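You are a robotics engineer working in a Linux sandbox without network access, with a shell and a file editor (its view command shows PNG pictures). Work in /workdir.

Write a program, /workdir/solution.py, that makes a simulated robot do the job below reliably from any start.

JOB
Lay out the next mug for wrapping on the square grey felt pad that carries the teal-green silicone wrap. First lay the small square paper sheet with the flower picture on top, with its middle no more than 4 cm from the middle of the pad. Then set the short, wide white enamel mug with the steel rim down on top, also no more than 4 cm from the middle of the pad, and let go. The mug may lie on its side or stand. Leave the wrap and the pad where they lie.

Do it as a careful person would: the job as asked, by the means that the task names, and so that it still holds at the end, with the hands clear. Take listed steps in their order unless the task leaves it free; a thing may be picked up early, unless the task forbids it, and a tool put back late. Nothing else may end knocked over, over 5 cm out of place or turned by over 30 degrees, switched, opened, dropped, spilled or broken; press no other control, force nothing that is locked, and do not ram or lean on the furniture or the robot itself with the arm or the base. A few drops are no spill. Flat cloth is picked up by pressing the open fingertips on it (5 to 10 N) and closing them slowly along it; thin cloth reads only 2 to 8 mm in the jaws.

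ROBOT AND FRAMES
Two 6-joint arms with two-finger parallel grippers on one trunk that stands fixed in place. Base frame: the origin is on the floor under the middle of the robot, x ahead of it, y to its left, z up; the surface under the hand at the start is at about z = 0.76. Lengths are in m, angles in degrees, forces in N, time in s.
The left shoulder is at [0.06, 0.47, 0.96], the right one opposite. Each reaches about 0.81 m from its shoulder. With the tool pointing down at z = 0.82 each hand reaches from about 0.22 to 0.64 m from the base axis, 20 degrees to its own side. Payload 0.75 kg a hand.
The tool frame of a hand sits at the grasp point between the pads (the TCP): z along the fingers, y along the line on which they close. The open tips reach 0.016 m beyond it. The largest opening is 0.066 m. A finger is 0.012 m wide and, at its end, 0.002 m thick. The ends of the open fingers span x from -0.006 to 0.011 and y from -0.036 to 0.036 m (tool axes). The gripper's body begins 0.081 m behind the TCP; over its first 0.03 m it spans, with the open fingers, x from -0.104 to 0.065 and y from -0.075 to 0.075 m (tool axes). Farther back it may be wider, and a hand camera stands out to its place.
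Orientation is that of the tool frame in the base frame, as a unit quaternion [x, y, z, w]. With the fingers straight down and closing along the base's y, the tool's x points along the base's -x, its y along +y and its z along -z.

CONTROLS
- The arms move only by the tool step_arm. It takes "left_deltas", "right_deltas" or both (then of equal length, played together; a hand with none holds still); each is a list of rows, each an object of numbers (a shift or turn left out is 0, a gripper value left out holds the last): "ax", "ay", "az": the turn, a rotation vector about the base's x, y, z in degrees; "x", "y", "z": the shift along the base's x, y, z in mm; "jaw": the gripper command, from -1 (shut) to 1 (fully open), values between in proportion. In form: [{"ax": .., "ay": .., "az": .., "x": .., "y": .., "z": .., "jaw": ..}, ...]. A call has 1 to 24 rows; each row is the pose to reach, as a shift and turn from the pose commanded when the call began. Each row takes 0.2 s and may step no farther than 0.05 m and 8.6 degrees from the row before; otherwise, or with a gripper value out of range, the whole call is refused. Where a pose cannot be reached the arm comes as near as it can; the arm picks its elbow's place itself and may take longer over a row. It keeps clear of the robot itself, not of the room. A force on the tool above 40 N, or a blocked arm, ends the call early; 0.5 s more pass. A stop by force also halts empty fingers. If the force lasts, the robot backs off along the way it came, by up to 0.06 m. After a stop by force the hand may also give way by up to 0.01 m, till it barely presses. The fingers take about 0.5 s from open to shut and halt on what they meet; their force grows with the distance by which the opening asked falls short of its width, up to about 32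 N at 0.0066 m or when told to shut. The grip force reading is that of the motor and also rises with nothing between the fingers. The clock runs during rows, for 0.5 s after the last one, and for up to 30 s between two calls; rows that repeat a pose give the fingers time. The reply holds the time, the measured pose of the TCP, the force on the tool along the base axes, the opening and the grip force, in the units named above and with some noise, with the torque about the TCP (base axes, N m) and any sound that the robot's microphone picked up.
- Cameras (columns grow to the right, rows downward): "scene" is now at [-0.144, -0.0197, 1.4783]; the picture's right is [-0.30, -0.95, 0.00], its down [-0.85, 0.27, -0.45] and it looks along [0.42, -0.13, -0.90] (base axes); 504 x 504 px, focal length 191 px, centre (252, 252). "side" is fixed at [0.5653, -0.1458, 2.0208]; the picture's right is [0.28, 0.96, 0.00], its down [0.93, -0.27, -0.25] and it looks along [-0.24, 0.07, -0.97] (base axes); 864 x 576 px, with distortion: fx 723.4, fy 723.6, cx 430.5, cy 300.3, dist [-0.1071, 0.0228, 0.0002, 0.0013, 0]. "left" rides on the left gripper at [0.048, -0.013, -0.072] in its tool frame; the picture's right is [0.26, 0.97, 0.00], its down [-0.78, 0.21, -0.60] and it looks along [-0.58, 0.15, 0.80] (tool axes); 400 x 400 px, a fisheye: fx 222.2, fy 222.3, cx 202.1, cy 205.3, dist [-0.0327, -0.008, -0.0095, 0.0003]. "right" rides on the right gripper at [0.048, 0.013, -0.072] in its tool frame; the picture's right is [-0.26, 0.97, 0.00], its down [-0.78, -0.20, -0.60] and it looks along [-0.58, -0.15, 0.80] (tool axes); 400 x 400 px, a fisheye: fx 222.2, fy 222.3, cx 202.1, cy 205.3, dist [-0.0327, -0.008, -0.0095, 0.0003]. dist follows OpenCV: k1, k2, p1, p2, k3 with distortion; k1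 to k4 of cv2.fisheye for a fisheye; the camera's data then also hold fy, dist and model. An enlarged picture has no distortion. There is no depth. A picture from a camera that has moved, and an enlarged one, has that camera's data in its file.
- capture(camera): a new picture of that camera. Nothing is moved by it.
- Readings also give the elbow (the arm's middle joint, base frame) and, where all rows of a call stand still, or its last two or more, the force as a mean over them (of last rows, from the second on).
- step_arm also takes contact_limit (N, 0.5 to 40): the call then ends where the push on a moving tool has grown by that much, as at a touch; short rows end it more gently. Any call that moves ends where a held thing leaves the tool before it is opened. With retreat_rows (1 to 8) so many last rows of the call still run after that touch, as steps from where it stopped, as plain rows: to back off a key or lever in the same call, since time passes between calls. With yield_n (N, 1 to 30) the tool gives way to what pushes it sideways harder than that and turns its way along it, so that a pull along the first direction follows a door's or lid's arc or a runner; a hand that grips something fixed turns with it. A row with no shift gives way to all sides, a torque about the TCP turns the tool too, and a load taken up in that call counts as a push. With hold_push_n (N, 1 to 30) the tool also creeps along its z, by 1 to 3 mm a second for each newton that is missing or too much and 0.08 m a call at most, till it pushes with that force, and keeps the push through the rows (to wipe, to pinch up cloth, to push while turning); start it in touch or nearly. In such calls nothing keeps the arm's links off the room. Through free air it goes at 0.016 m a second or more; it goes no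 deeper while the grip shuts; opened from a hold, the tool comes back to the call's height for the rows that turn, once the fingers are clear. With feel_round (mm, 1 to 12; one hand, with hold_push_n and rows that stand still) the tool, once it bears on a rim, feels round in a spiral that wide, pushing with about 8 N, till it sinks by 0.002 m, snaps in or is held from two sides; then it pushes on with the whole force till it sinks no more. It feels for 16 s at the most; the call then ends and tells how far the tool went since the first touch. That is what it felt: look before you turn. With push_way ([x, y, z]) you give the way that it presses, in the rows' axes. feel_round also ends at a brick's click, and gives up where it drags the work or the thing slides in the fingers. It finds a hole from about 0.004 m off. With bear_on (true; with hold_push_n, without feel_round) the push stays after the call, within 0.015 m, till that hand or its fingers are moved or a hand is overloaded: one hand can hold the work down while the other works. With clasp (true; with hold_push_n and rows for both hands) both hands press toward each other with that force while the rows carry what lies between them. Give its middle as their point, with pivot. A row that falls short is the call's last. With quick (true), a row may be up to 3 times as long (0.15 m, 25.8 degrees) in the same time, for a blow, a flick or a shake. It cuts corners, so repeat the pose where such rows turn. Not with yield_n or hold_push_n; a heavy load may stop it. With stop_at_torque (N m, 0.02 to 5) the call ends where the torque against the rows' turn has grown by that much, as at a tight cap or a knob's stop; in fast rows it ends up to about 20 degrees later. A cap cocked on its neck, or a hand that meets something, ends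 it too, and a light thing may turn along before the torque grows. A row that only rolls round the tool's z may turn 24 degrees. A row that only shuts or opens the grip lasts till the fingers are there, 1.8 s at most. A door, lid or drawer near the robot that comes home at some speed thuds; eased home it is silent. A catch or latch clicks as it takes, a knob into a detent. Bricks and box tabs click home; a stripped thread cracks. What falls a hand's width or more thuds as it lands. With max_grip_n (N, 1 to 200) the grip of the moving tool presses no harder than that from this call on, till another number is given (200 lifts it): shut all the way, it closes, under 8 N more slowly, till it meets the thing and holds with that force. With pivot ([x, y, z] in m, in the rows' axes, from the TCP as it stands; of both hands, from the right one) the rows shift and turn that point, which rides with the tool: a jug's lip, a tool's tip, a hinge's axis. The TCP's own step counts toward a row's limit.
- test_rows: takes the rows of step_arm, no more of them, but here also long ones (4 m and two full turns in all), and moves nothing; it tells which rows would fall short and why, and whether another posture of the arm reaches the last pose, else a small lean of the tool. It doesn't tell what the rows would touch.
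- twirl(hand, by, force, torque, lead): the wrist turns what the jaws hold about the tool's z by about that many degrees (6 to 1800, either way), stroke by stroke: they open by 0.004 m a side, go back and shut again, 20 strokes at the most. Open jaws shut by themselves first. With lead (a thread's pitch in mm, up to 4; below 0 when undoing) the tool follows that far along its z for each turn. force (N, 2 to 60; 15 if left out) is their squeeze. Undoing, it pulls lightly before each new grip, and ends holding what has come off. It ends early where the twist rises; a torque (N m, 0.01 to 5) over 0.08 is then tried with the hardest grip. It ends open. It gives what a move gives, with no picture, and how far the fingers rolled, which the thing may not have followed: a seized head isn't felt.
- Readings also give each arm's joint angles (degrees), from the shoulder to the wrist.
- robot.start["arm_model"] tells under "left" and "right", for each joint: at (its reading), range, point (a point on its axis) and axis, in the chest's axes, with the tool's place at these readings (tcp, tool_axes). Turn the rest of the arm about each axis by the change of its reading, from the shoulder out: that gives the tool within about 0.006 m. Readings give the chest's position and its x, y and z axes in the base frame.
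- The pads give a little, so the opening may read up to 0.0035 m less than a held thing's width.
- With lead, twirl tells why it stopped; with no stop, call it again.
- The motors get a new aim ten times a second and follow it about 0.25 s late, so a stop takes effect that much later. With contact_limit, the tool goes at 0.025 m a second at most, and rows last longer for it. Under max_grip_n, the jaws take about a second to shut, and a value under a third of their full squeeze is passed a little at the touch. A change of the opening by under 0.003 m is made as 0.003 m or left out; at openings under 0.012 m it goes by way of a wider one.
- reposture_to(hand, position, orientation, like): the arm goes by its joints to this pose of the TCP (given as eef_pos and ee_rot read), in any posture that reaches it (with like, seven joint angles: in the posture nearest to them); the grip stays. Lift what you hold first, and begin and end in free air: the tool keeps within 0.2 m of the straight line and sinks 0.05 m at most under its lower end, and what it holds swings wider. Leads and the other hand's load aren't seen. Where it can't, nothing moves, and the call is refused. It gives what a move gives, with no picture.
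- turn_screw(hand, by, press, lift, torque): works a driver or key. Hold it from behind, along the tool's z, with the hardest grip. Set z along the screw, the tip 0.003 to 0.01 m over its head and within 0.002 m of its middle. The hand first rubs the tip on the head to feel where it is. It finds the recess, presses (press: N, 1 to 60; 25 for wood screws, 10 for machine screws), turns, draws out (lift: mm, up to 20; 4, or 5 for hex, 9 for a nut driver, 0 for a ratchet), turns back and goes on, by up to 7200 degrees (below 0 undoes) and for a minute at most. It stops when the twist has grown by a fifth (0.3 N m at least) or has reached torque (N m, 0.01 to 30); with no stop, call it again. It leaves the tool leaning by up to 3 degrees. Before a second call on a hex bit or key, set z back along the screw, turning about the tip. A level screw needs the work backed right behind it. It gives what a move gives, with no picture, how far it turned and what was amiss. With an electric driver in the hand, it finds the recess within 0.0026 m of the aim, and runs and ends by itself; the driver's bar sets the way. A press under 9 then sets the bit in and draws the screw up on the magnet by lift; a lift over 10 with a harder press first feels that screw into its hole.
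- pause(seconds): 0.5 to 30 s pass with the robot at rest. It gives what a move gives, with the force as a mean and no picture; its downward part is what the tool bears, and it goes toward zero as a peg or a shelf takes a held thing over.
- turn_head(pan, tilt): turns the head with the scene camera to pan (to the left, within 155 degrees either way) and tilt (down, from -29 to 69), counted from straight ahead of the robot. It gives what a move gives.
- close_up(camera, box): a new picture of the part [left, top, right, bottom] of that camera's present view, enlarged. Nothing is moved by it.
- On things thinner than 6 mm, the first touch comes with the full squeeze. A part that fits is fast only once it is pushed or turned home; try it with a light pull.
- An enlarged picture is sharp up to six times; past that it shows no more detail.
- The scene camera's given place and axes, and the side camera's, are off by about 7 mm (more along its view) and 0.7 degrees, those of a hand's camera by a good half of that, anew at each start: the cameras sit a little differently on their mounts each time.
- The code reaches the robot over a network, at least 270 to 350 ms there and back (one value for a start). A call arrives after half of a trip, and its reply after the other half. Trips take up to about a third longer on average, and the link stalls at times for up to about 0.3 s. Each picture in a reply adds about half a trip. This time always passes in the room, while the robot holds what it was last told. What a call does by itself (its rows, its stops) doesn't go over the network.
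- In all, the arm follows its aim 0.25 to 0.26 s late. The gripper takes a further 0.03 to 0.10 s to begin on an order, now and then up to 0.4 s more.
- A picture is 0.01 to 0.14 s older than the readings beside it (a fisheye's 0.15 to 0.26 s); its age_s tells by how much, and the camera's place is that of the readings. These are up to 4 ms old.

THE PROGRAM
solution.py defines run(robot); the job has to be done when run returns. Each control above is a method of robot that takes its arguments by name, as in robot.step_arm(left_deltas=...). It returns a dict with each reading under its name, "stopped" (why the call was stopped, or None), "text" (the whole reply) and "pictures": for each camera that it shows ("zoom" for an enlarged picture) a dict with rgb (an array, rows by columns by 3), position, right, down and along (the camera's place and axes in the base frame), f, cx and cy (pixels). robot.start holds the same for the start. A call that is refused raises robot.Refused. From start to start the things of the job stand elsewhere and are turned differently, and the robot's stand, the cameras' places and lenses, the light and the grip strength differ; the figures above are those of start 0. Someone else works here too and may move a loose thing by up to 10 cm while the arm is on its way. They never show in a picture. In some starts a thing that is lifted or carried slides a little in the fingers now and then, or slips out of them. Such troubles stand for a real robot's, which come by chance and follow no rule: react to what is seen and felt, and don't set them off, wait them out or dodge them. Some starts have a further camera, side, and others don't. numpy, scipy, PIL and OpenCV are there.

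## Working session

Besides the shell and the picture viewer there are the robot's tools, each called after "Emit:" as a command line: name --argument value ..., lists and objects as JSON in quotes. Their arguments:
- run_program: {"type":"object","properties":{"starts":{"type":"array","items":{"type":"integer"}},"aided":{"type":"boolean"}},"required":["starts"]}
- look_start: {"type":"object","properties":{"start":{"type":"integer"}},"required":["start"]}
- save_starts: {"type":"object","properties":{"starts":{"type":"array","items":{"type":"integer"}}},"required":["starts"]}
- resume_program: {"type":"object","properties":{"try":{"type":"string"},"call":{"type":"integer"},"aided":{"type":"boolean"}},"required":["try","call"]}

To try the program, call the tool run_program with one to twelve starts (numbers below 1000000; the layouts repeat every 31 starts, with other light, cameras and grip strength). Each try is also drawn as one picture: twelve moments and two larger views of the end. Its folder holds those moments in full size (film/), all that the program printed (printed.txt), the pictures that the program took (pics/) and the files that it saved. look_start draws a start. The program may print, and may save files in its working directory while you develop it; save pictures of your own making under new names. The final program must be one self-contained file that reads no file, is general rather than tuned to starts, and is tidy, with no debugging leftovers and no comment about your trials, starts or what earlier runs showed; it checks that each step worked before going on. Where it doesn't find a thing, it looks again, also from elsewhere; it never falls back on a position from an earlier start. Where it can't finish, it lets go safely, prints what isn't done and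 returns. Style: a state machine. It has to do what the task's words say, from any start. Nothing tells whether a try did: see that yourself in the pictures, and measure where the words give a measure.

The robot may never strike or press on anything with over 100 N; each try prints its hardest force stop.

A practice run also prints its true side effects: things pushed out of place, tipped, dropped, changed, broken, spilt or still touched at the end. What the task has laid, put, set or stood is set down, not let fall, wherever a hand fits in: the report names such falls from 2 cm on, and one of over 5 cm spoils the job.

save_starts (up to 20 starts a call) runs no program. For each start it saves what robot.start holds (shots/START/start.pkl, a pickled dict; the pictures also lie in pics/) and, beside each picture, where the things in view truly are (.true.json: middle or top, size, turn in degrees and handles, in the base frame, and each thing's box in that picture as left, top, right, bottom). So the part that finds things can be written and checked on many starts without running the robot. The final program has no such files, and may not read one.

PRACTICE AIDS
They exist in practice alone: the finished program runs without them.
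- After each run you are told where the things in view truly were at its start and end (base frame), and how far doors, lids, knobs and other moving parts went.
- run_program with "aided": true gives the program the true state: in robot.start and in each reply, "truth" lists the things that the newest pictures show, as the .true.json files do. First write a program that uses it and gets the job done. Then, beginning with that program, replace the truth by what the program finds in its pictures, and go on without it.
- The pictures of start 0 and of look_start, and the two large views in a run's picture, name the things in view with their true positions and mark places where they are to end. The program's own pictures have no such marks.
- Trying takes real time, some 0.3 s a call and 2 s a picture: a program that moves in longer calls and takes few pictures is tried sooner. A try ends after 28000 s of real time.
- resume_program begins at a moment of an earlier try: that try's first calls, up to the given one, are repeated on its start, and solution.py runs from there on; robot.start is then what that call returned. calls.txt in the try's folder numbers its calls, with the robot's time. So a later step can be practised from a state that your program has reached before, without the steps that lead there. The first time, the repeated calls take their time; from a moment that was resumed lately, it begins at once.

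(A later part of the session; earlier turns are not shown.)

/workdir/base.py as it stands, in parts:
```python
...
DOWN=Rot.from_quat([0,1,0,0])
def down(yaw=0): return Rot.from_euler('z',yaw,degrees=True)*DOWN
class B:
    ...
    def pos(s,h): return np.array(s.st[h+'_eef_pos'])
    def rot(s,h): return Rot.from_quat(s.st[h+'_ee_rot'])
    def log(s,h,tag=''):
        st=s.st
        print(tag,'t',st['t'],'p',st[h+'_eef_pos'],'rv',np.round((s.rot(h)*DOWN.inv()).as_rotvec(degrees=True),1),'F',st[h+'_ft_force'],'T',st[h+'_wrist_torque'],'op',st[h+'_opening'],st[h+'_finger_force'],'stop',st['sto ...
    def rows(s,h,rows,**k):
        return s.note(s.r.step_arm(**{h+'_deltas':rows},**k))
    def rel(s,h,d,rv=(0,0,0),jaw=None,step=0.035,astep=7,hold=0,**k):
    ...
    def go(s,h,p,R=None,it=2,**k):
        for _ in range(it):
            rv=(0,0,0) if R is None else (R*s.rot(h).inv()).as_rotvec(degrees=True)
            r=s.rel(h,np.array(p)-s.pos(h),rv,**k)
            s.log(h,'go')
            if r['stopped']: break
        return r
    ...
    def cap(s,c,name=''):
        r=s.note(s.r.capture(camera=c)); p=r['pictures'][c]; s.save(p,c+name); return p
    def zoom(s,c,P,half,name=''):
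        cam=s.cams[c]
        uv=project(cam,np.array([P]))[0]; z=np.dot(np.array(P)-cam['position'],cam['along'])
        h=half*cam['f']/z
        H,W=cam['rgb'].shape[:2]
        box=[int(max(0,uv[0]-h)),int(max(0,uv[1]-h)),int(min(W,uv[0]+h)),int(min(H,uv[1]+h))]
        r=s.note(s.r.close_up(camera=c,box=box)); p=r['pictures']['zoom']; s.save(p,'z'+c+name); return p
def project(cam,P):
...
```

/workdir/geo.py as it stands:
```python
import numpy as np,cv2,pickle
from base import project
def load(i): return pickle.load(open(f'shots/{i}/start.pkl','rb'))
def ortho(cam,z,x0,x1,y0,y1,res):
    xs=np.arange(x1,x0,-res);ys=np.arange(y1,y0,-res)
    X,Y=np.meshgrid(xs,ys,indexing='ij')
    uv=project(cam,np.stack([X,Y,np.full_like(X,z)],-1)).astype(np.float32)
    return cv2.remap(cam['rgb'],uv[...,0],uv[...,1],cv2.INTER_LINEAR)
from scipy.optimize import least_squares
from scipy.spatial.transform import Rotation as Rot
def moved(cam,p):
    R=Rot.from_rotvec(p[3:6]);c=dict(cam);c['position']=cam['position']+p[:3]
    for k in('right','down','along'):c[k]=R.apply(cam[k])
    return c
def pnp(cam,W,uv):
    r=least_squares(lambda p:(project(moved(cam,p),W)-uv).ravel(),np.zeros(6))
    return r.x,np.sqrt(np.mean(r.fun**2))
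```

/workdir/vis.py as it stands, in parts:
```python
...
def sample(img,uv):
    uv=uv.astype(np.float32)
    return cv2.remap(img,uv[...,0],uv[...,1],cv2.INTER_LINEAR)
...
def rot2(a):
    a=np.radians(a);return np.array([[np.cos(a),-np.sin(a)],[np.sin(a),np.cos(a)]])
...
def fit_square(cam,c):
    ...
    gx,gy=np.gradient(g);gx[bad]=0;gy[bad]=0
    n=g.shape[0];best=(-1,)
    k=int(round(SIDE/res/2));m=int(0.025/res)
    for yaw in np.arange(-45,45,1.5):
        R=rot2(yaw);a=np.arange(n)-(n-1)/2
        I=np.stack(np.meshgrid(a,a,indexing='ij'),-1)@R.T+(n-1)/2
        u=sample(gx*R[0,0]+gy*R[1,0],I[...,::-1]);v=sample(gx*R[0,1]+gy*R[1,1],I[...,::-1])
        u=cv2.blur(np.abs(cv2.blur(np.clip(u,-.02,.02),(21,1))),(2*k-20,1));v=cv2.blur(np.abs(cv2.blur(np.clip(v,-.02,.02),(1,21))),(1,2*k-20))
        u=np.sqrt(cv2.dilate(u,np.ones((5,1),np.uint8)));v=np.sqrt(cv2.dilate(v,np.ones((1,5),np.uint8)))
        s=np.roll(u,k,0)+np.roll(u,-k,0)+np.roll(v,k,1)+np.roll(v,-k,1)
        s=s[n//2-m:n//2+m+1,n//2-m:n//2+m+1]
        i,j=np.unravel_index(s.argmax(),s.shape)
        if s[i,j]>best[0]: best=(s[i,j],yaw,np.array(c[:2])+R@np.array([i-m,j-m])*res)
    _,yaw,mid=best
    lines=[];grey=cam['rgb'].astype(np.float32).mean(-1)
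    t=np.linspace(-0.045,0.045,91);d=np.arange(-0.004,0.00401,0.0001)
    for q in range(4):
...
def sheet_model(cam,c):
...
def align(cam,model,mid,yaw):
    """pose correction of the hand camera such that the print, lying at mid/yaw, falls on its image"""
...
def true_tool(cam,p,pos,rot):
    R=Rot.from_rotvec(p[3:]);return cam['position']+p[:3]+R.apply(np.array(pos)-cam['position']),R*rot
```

View /tmp/m.png

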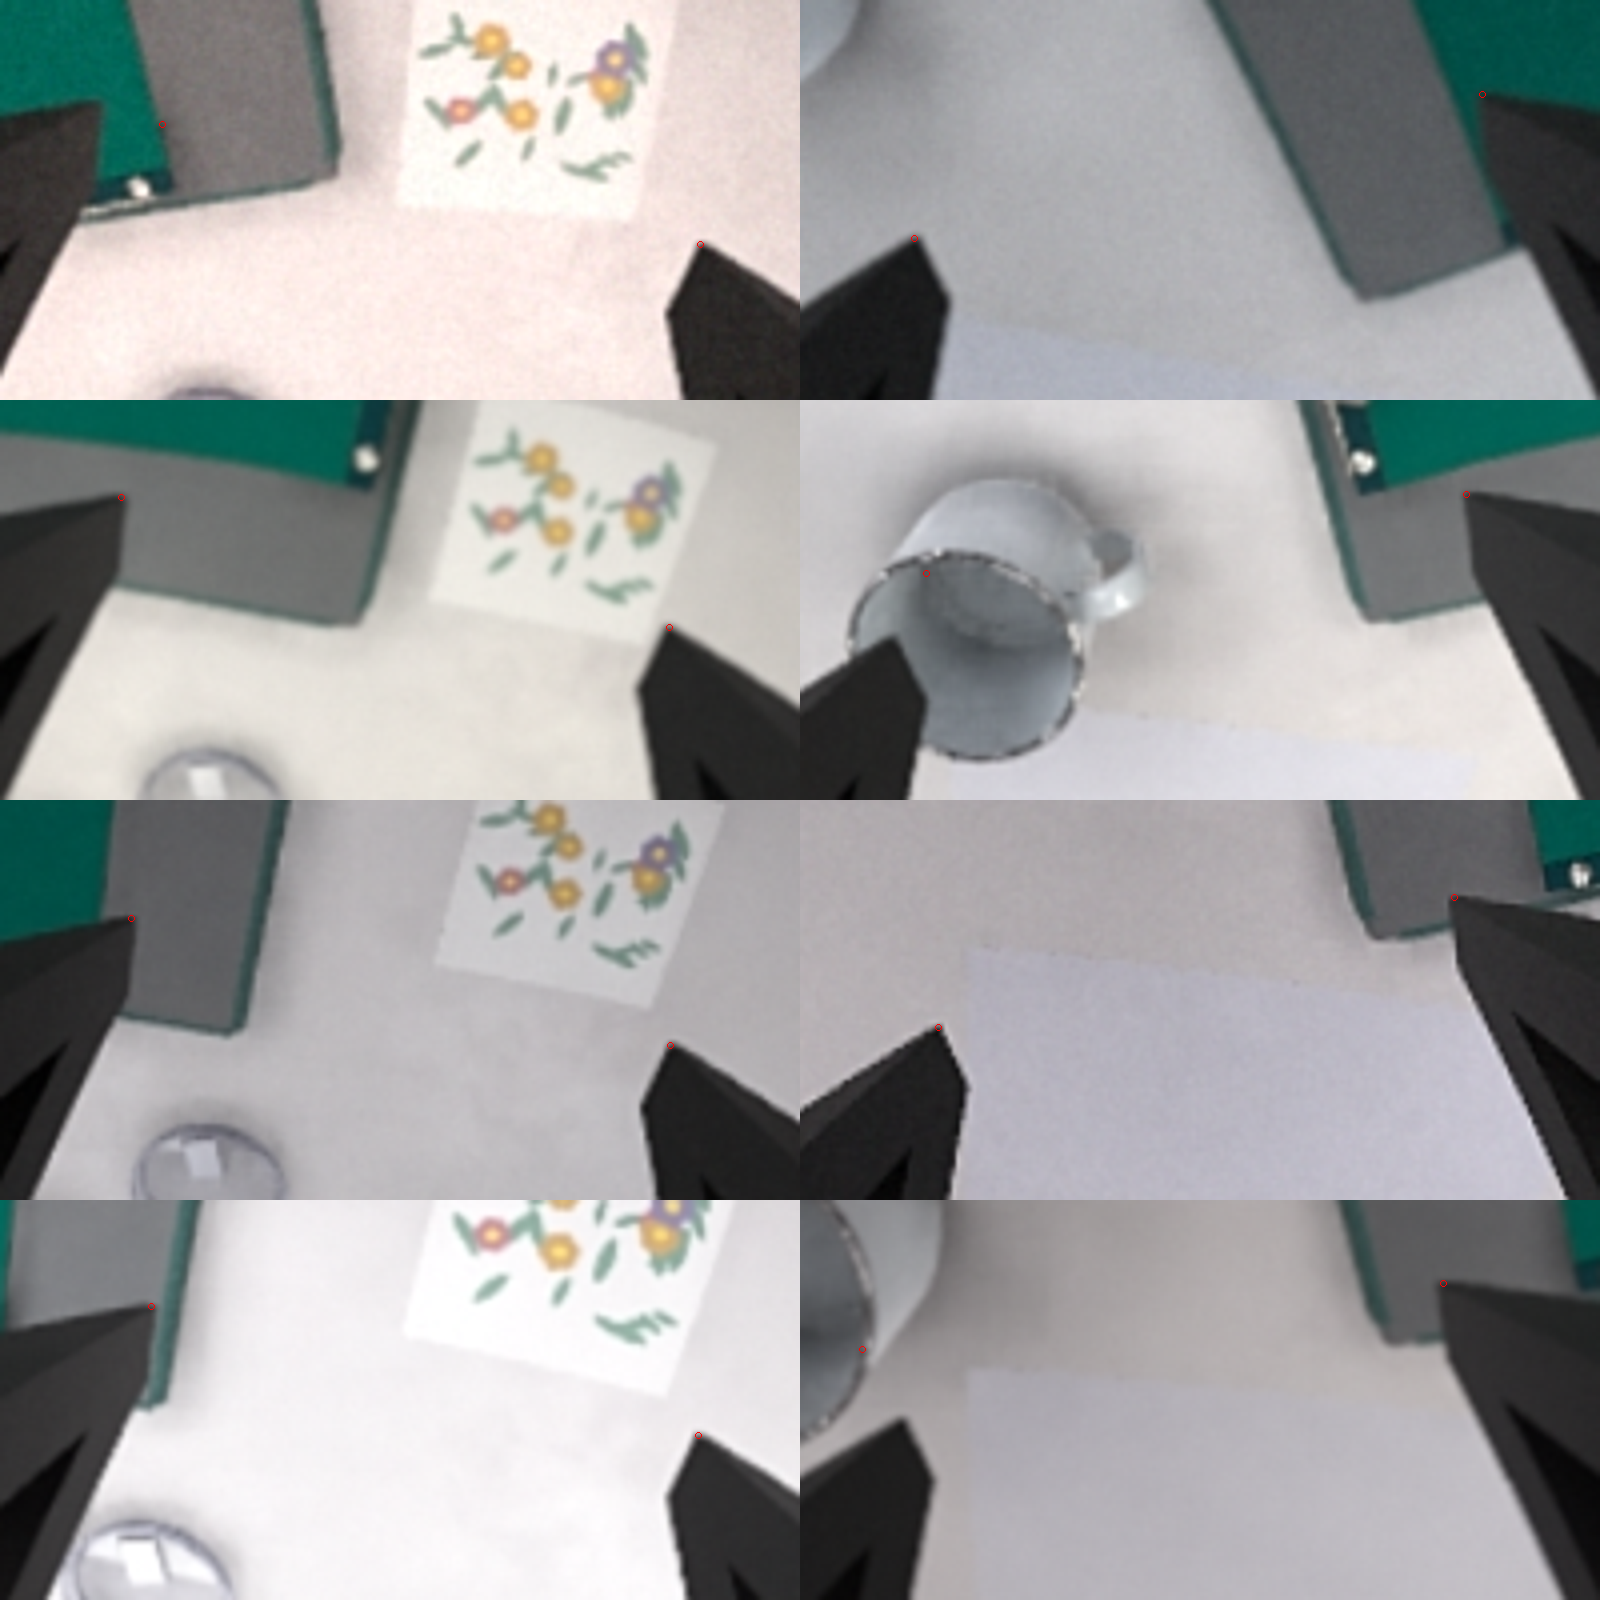

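```bash
cd /workdir; cat >> vis.py <<'E'
TIP=np.array([0.005,0.034,0.014])
def find_tips(cam,tcp,R):
    g=cv2.GaussianBlur(cam['rgb'].astype(np.float32).max(-1),(0,0),0.6)
    out=[]
    for s in (-1,1):
        t=TIP*[1,s,1]
        u0=project(cam,tcp+R.apply(t))
        a=np.arange(-24,24.1,0.25);U=np.stack(np.meshgrid(u0[0]+a,u0[1]+a),-1)
        p=sample(g,U)
        lo,hi=np.percentile(p,3),np.percentile(p,60)
        m=p<lo+0.35*(hi-lo)
        e=project(cam,tcp+R.apply(t+[0.001,-s*0.0007,0]))-u0
        q=U[m]
        out.append(q[np.argmax(q@e)])
    return np.array(out)
def mount_shift(cam,tcp,R):
    """where the tool truly is relative to where the camera's data put it, tool axes"""
    uv=find_tips(cam,tcp,R)
    r=least_squares(lambda d:(project(cam,tcp+R.apply(TIP*[[1,-1,1],[1,1,1]]+d))-uv).ravel(),np.zeros(3),x_scale=0.001)
    return r.x,np.abs(r.fun).max()
E
sed -i 's/u=np.sqrt(cv2.dilate(u,np.ones((5,1),np.uint8)));v=np.sqrt(cv2.dilate(v,np.ones((1,5),np.uint8)))/u=np.sqrt(np.abs(cv2.dilate(u,np.ones((5,1),np.uint8))));v=np.sqrt(np.abs(cv2.dilate(v,np.ones((1,5),np.uint8))))/' vis.py
python3 - <<'E'
from vis import *
from geo import load
import pickle
for h in ('left','right'):
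    D=[]
    for i in range(40):
        s=load(i);d,e=mount_shift(s['pictures'][h],np.array(s[h+'_eef_pos']),Rot.from_quat(s[h+'_ee_rot']));D.append(np.r_[d*1000,e])
    D=np.array(D);ok=D[:,3]<2;print(h,ok.sum(),np.median(D[ok],0),D[ok].std(0))
for n,r in [('x06_left','005'),('x08_left','005'),('x03_left','003'),('x05_left','003'),('x07_left','003'),('x01_left','004')]:
    cam,st,_=pickle.load(open(f'runs/{r}_start0/{n}.pkl','rb'))
    d,e=mount_shift(cam,np.array(st['left_eef_pos']),Rot.from_quat(st['left_ee_rot']));print(np.round(d*1000,1),e)
E
```

```text
left 30 [ 1.65067523 -0.77262259  3.94622229  0.3244786 ] [3.41011918 2.29063827 4.11077276 0.33527231]
right 28 [ 4.92198698 -1.63888227  2.96932129  0.26835815] [3.60767694 2.33478986 5.97392881 0.29658784]
[ 5.7 -1.6 -2. ] 0.21555721558436858
[ 5.6 -1.7 -2.6] 0.02599190907034199
[ 5.6 -2.  -3.3] 0.16994504771676588
[ 5.2 -2.1 -2.7] 0.5412298800407882
[ 5.2 -2.  -2.6] 0.3961577609139795
[ 5.1 -1.6 -2. ] 0.21056031792625163
```

```bash
cd /workdir; sed -i 's/^TIP=.*/TIP=np.array([0.009,0.033,0.015])/' vis.py
cat > harness.py <<'E'
import os,json
from base import *
from vis import *
def jaw(w): return float(np.clip(w/0.033-1,-1,1))
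def sh(b,tag=''):
    t=b.truth['coaster transfer sheet']; print('SHEET',tag,t['centre'],[c[2] for c in t['own_corners']],t['top_z'],t['lies_open'])
def claim(name,L):
    os.makedirs('/workdir/claims',exist_ok=True)
    for i,e in enumerate(L):
        try: os.mkdir(f'/workdir/claims/{name}_{i}'); print('EXP',name,i,e); return e
        except FileExistsError: pass
class H(B):
    def setup(b):
        b.cams=dict(b.r.start['pictures'])
        b.S=np.array(b.truth['coaster transfer sheet']['centre']); b.P=np.array(b.truth['pressing pad']['centre'])
        b.go('right',[0.35,-0.42,1.0],down(0),it=1)
        b.model=sheet_model(b.zoom('scene',b.S,0.09),b.S); print('model',b.model['mid'],b.model['yaw'])
        b.go('left',b.S+[0,0,0.07],down(0),it=1)
        cam=b.cap('left'); b.delta,e=mount_shift(cam,b.pos('left'),b.rot('left')); print('mount',b.delta,e)
        b.measure(cam)
    def measure(b,cam=None):
        cam=cam or b.cap('left')
        p,q=align(cam,b.model,b.S[:2],b.model['yaw'])
        P,R=true_tool(cam,p,b.pos('left'),b.rot('left'))
        b.tip=P+R.apply(b.delta+[0.0045,0,0.015]); b.R=R
        print('measure q',round(q,3),'tip',np.round(b.tip-b.S,4),'rv',np.round((R*DOWN.inv()).as_rotvec(degrees=True),2),'roll',round(np.degrees(R.apply([0,1,0])[2]),2))
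    def to(b,tip,R,**k):
        dR=R*b.R.inv()
        off=b.R.apply([0.0045,0,0.015])
        d=tip-b.tip+off-dR.apply(off)
        b.rel('left',d,dR.as_rotvec(degrees=True),**k); b.log('left','to')
E
cat > solution.py <<'E'
import sys; sys.path.insert(0,'/workdir')
from harness import *
EX=[dict(u=0,v=0,yaw=0,w0=0.02,w1=0,f=5),
    dict(u=-0.035,v=-0.035,yaw=-45,w0=0.018,w1=0,f=5),
    dict(u=-0.035,v=-0.035,yaw=45,w0=0.018,w1=0,f=5),
    dict(u=0,v=0.047,yaw=0,w0=0.024,w1=0,f=5),
    dict(u=-0.042,v=0,yaw=0,w0=0.018,w1=0,f=5),
    dict(u=0,v=0,yaw=0,w0=0.05,w1=0.014,f=7),
    ]
def run(robot):
    e=claim('a',EX); b=H(robot); b.setup(); h='left'
    y=b.model['yaw']; T=np.append(b.S[:2]+rot2(y)@[e['u'],e['v']],0.7615); R=down(y+e['yaw'])
    b.to(T+[0,0,0.025],R); b.measure()
    b.to(T+[0,0,0.008],R,jaw=jaw(e['w0'])); b.measure()
    b.to(T+[0,0,0.002],R,step=0.003)
    b.rows(h,[dict(x=0)]*8,hold_push_n=e['f']); b.log(h,'push'); b.measure(); b.zoom('scene',b.S,0.09)
    ws=np.linspace(e['w0'],e['w1'],5)[1:]
    b.rows(h,[dict(jaw=jaw(w)) for w in ws[:2]],hold_push_n=e['f']); b.log(h,'half'); b.cap(h); b.zoom('scene',b.S,0.09); sh(b,'half')
    b.rows(h,[dict(jaw=jaw(w)) for w in ws[2:]],hold_push_n=e['f']); b.log(h,'shut'); b.cap(h); b.zoom('scene',b.S,0.09); sh(b,'shut')
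    b.rel(h,[0,0,0.06],step=0.008); b.log(h,'lift'); b.cap(h); b.zoom('scene',b.S+[0,0,0.02],0.09); sh(b,'lift')
    b.rel(h,[0,0,0.783-b.pos(h)[2]],step=0.008); b.rows(h,[dict(jaw=jaw(w)) for w in np.linspace(e['w1'],0.05,5)]); b.rel(h,[0,0,0.1]); b.cap(h); b.zoom('scene',b.S,0.09); sh(b,'end')
E
cat > show.sh <<'E'
#!/bin/bash
# show.sh first last pattern
for n in $(seq $1 $2); do d=$(ls -d runs/$(printf %03d $n)_*); echo "== $d"; grep -E "$3" $d/printed.txt | cut -c1-${4:-200}; done
E
chmod +x show.sh
```

```text
(no output)
```

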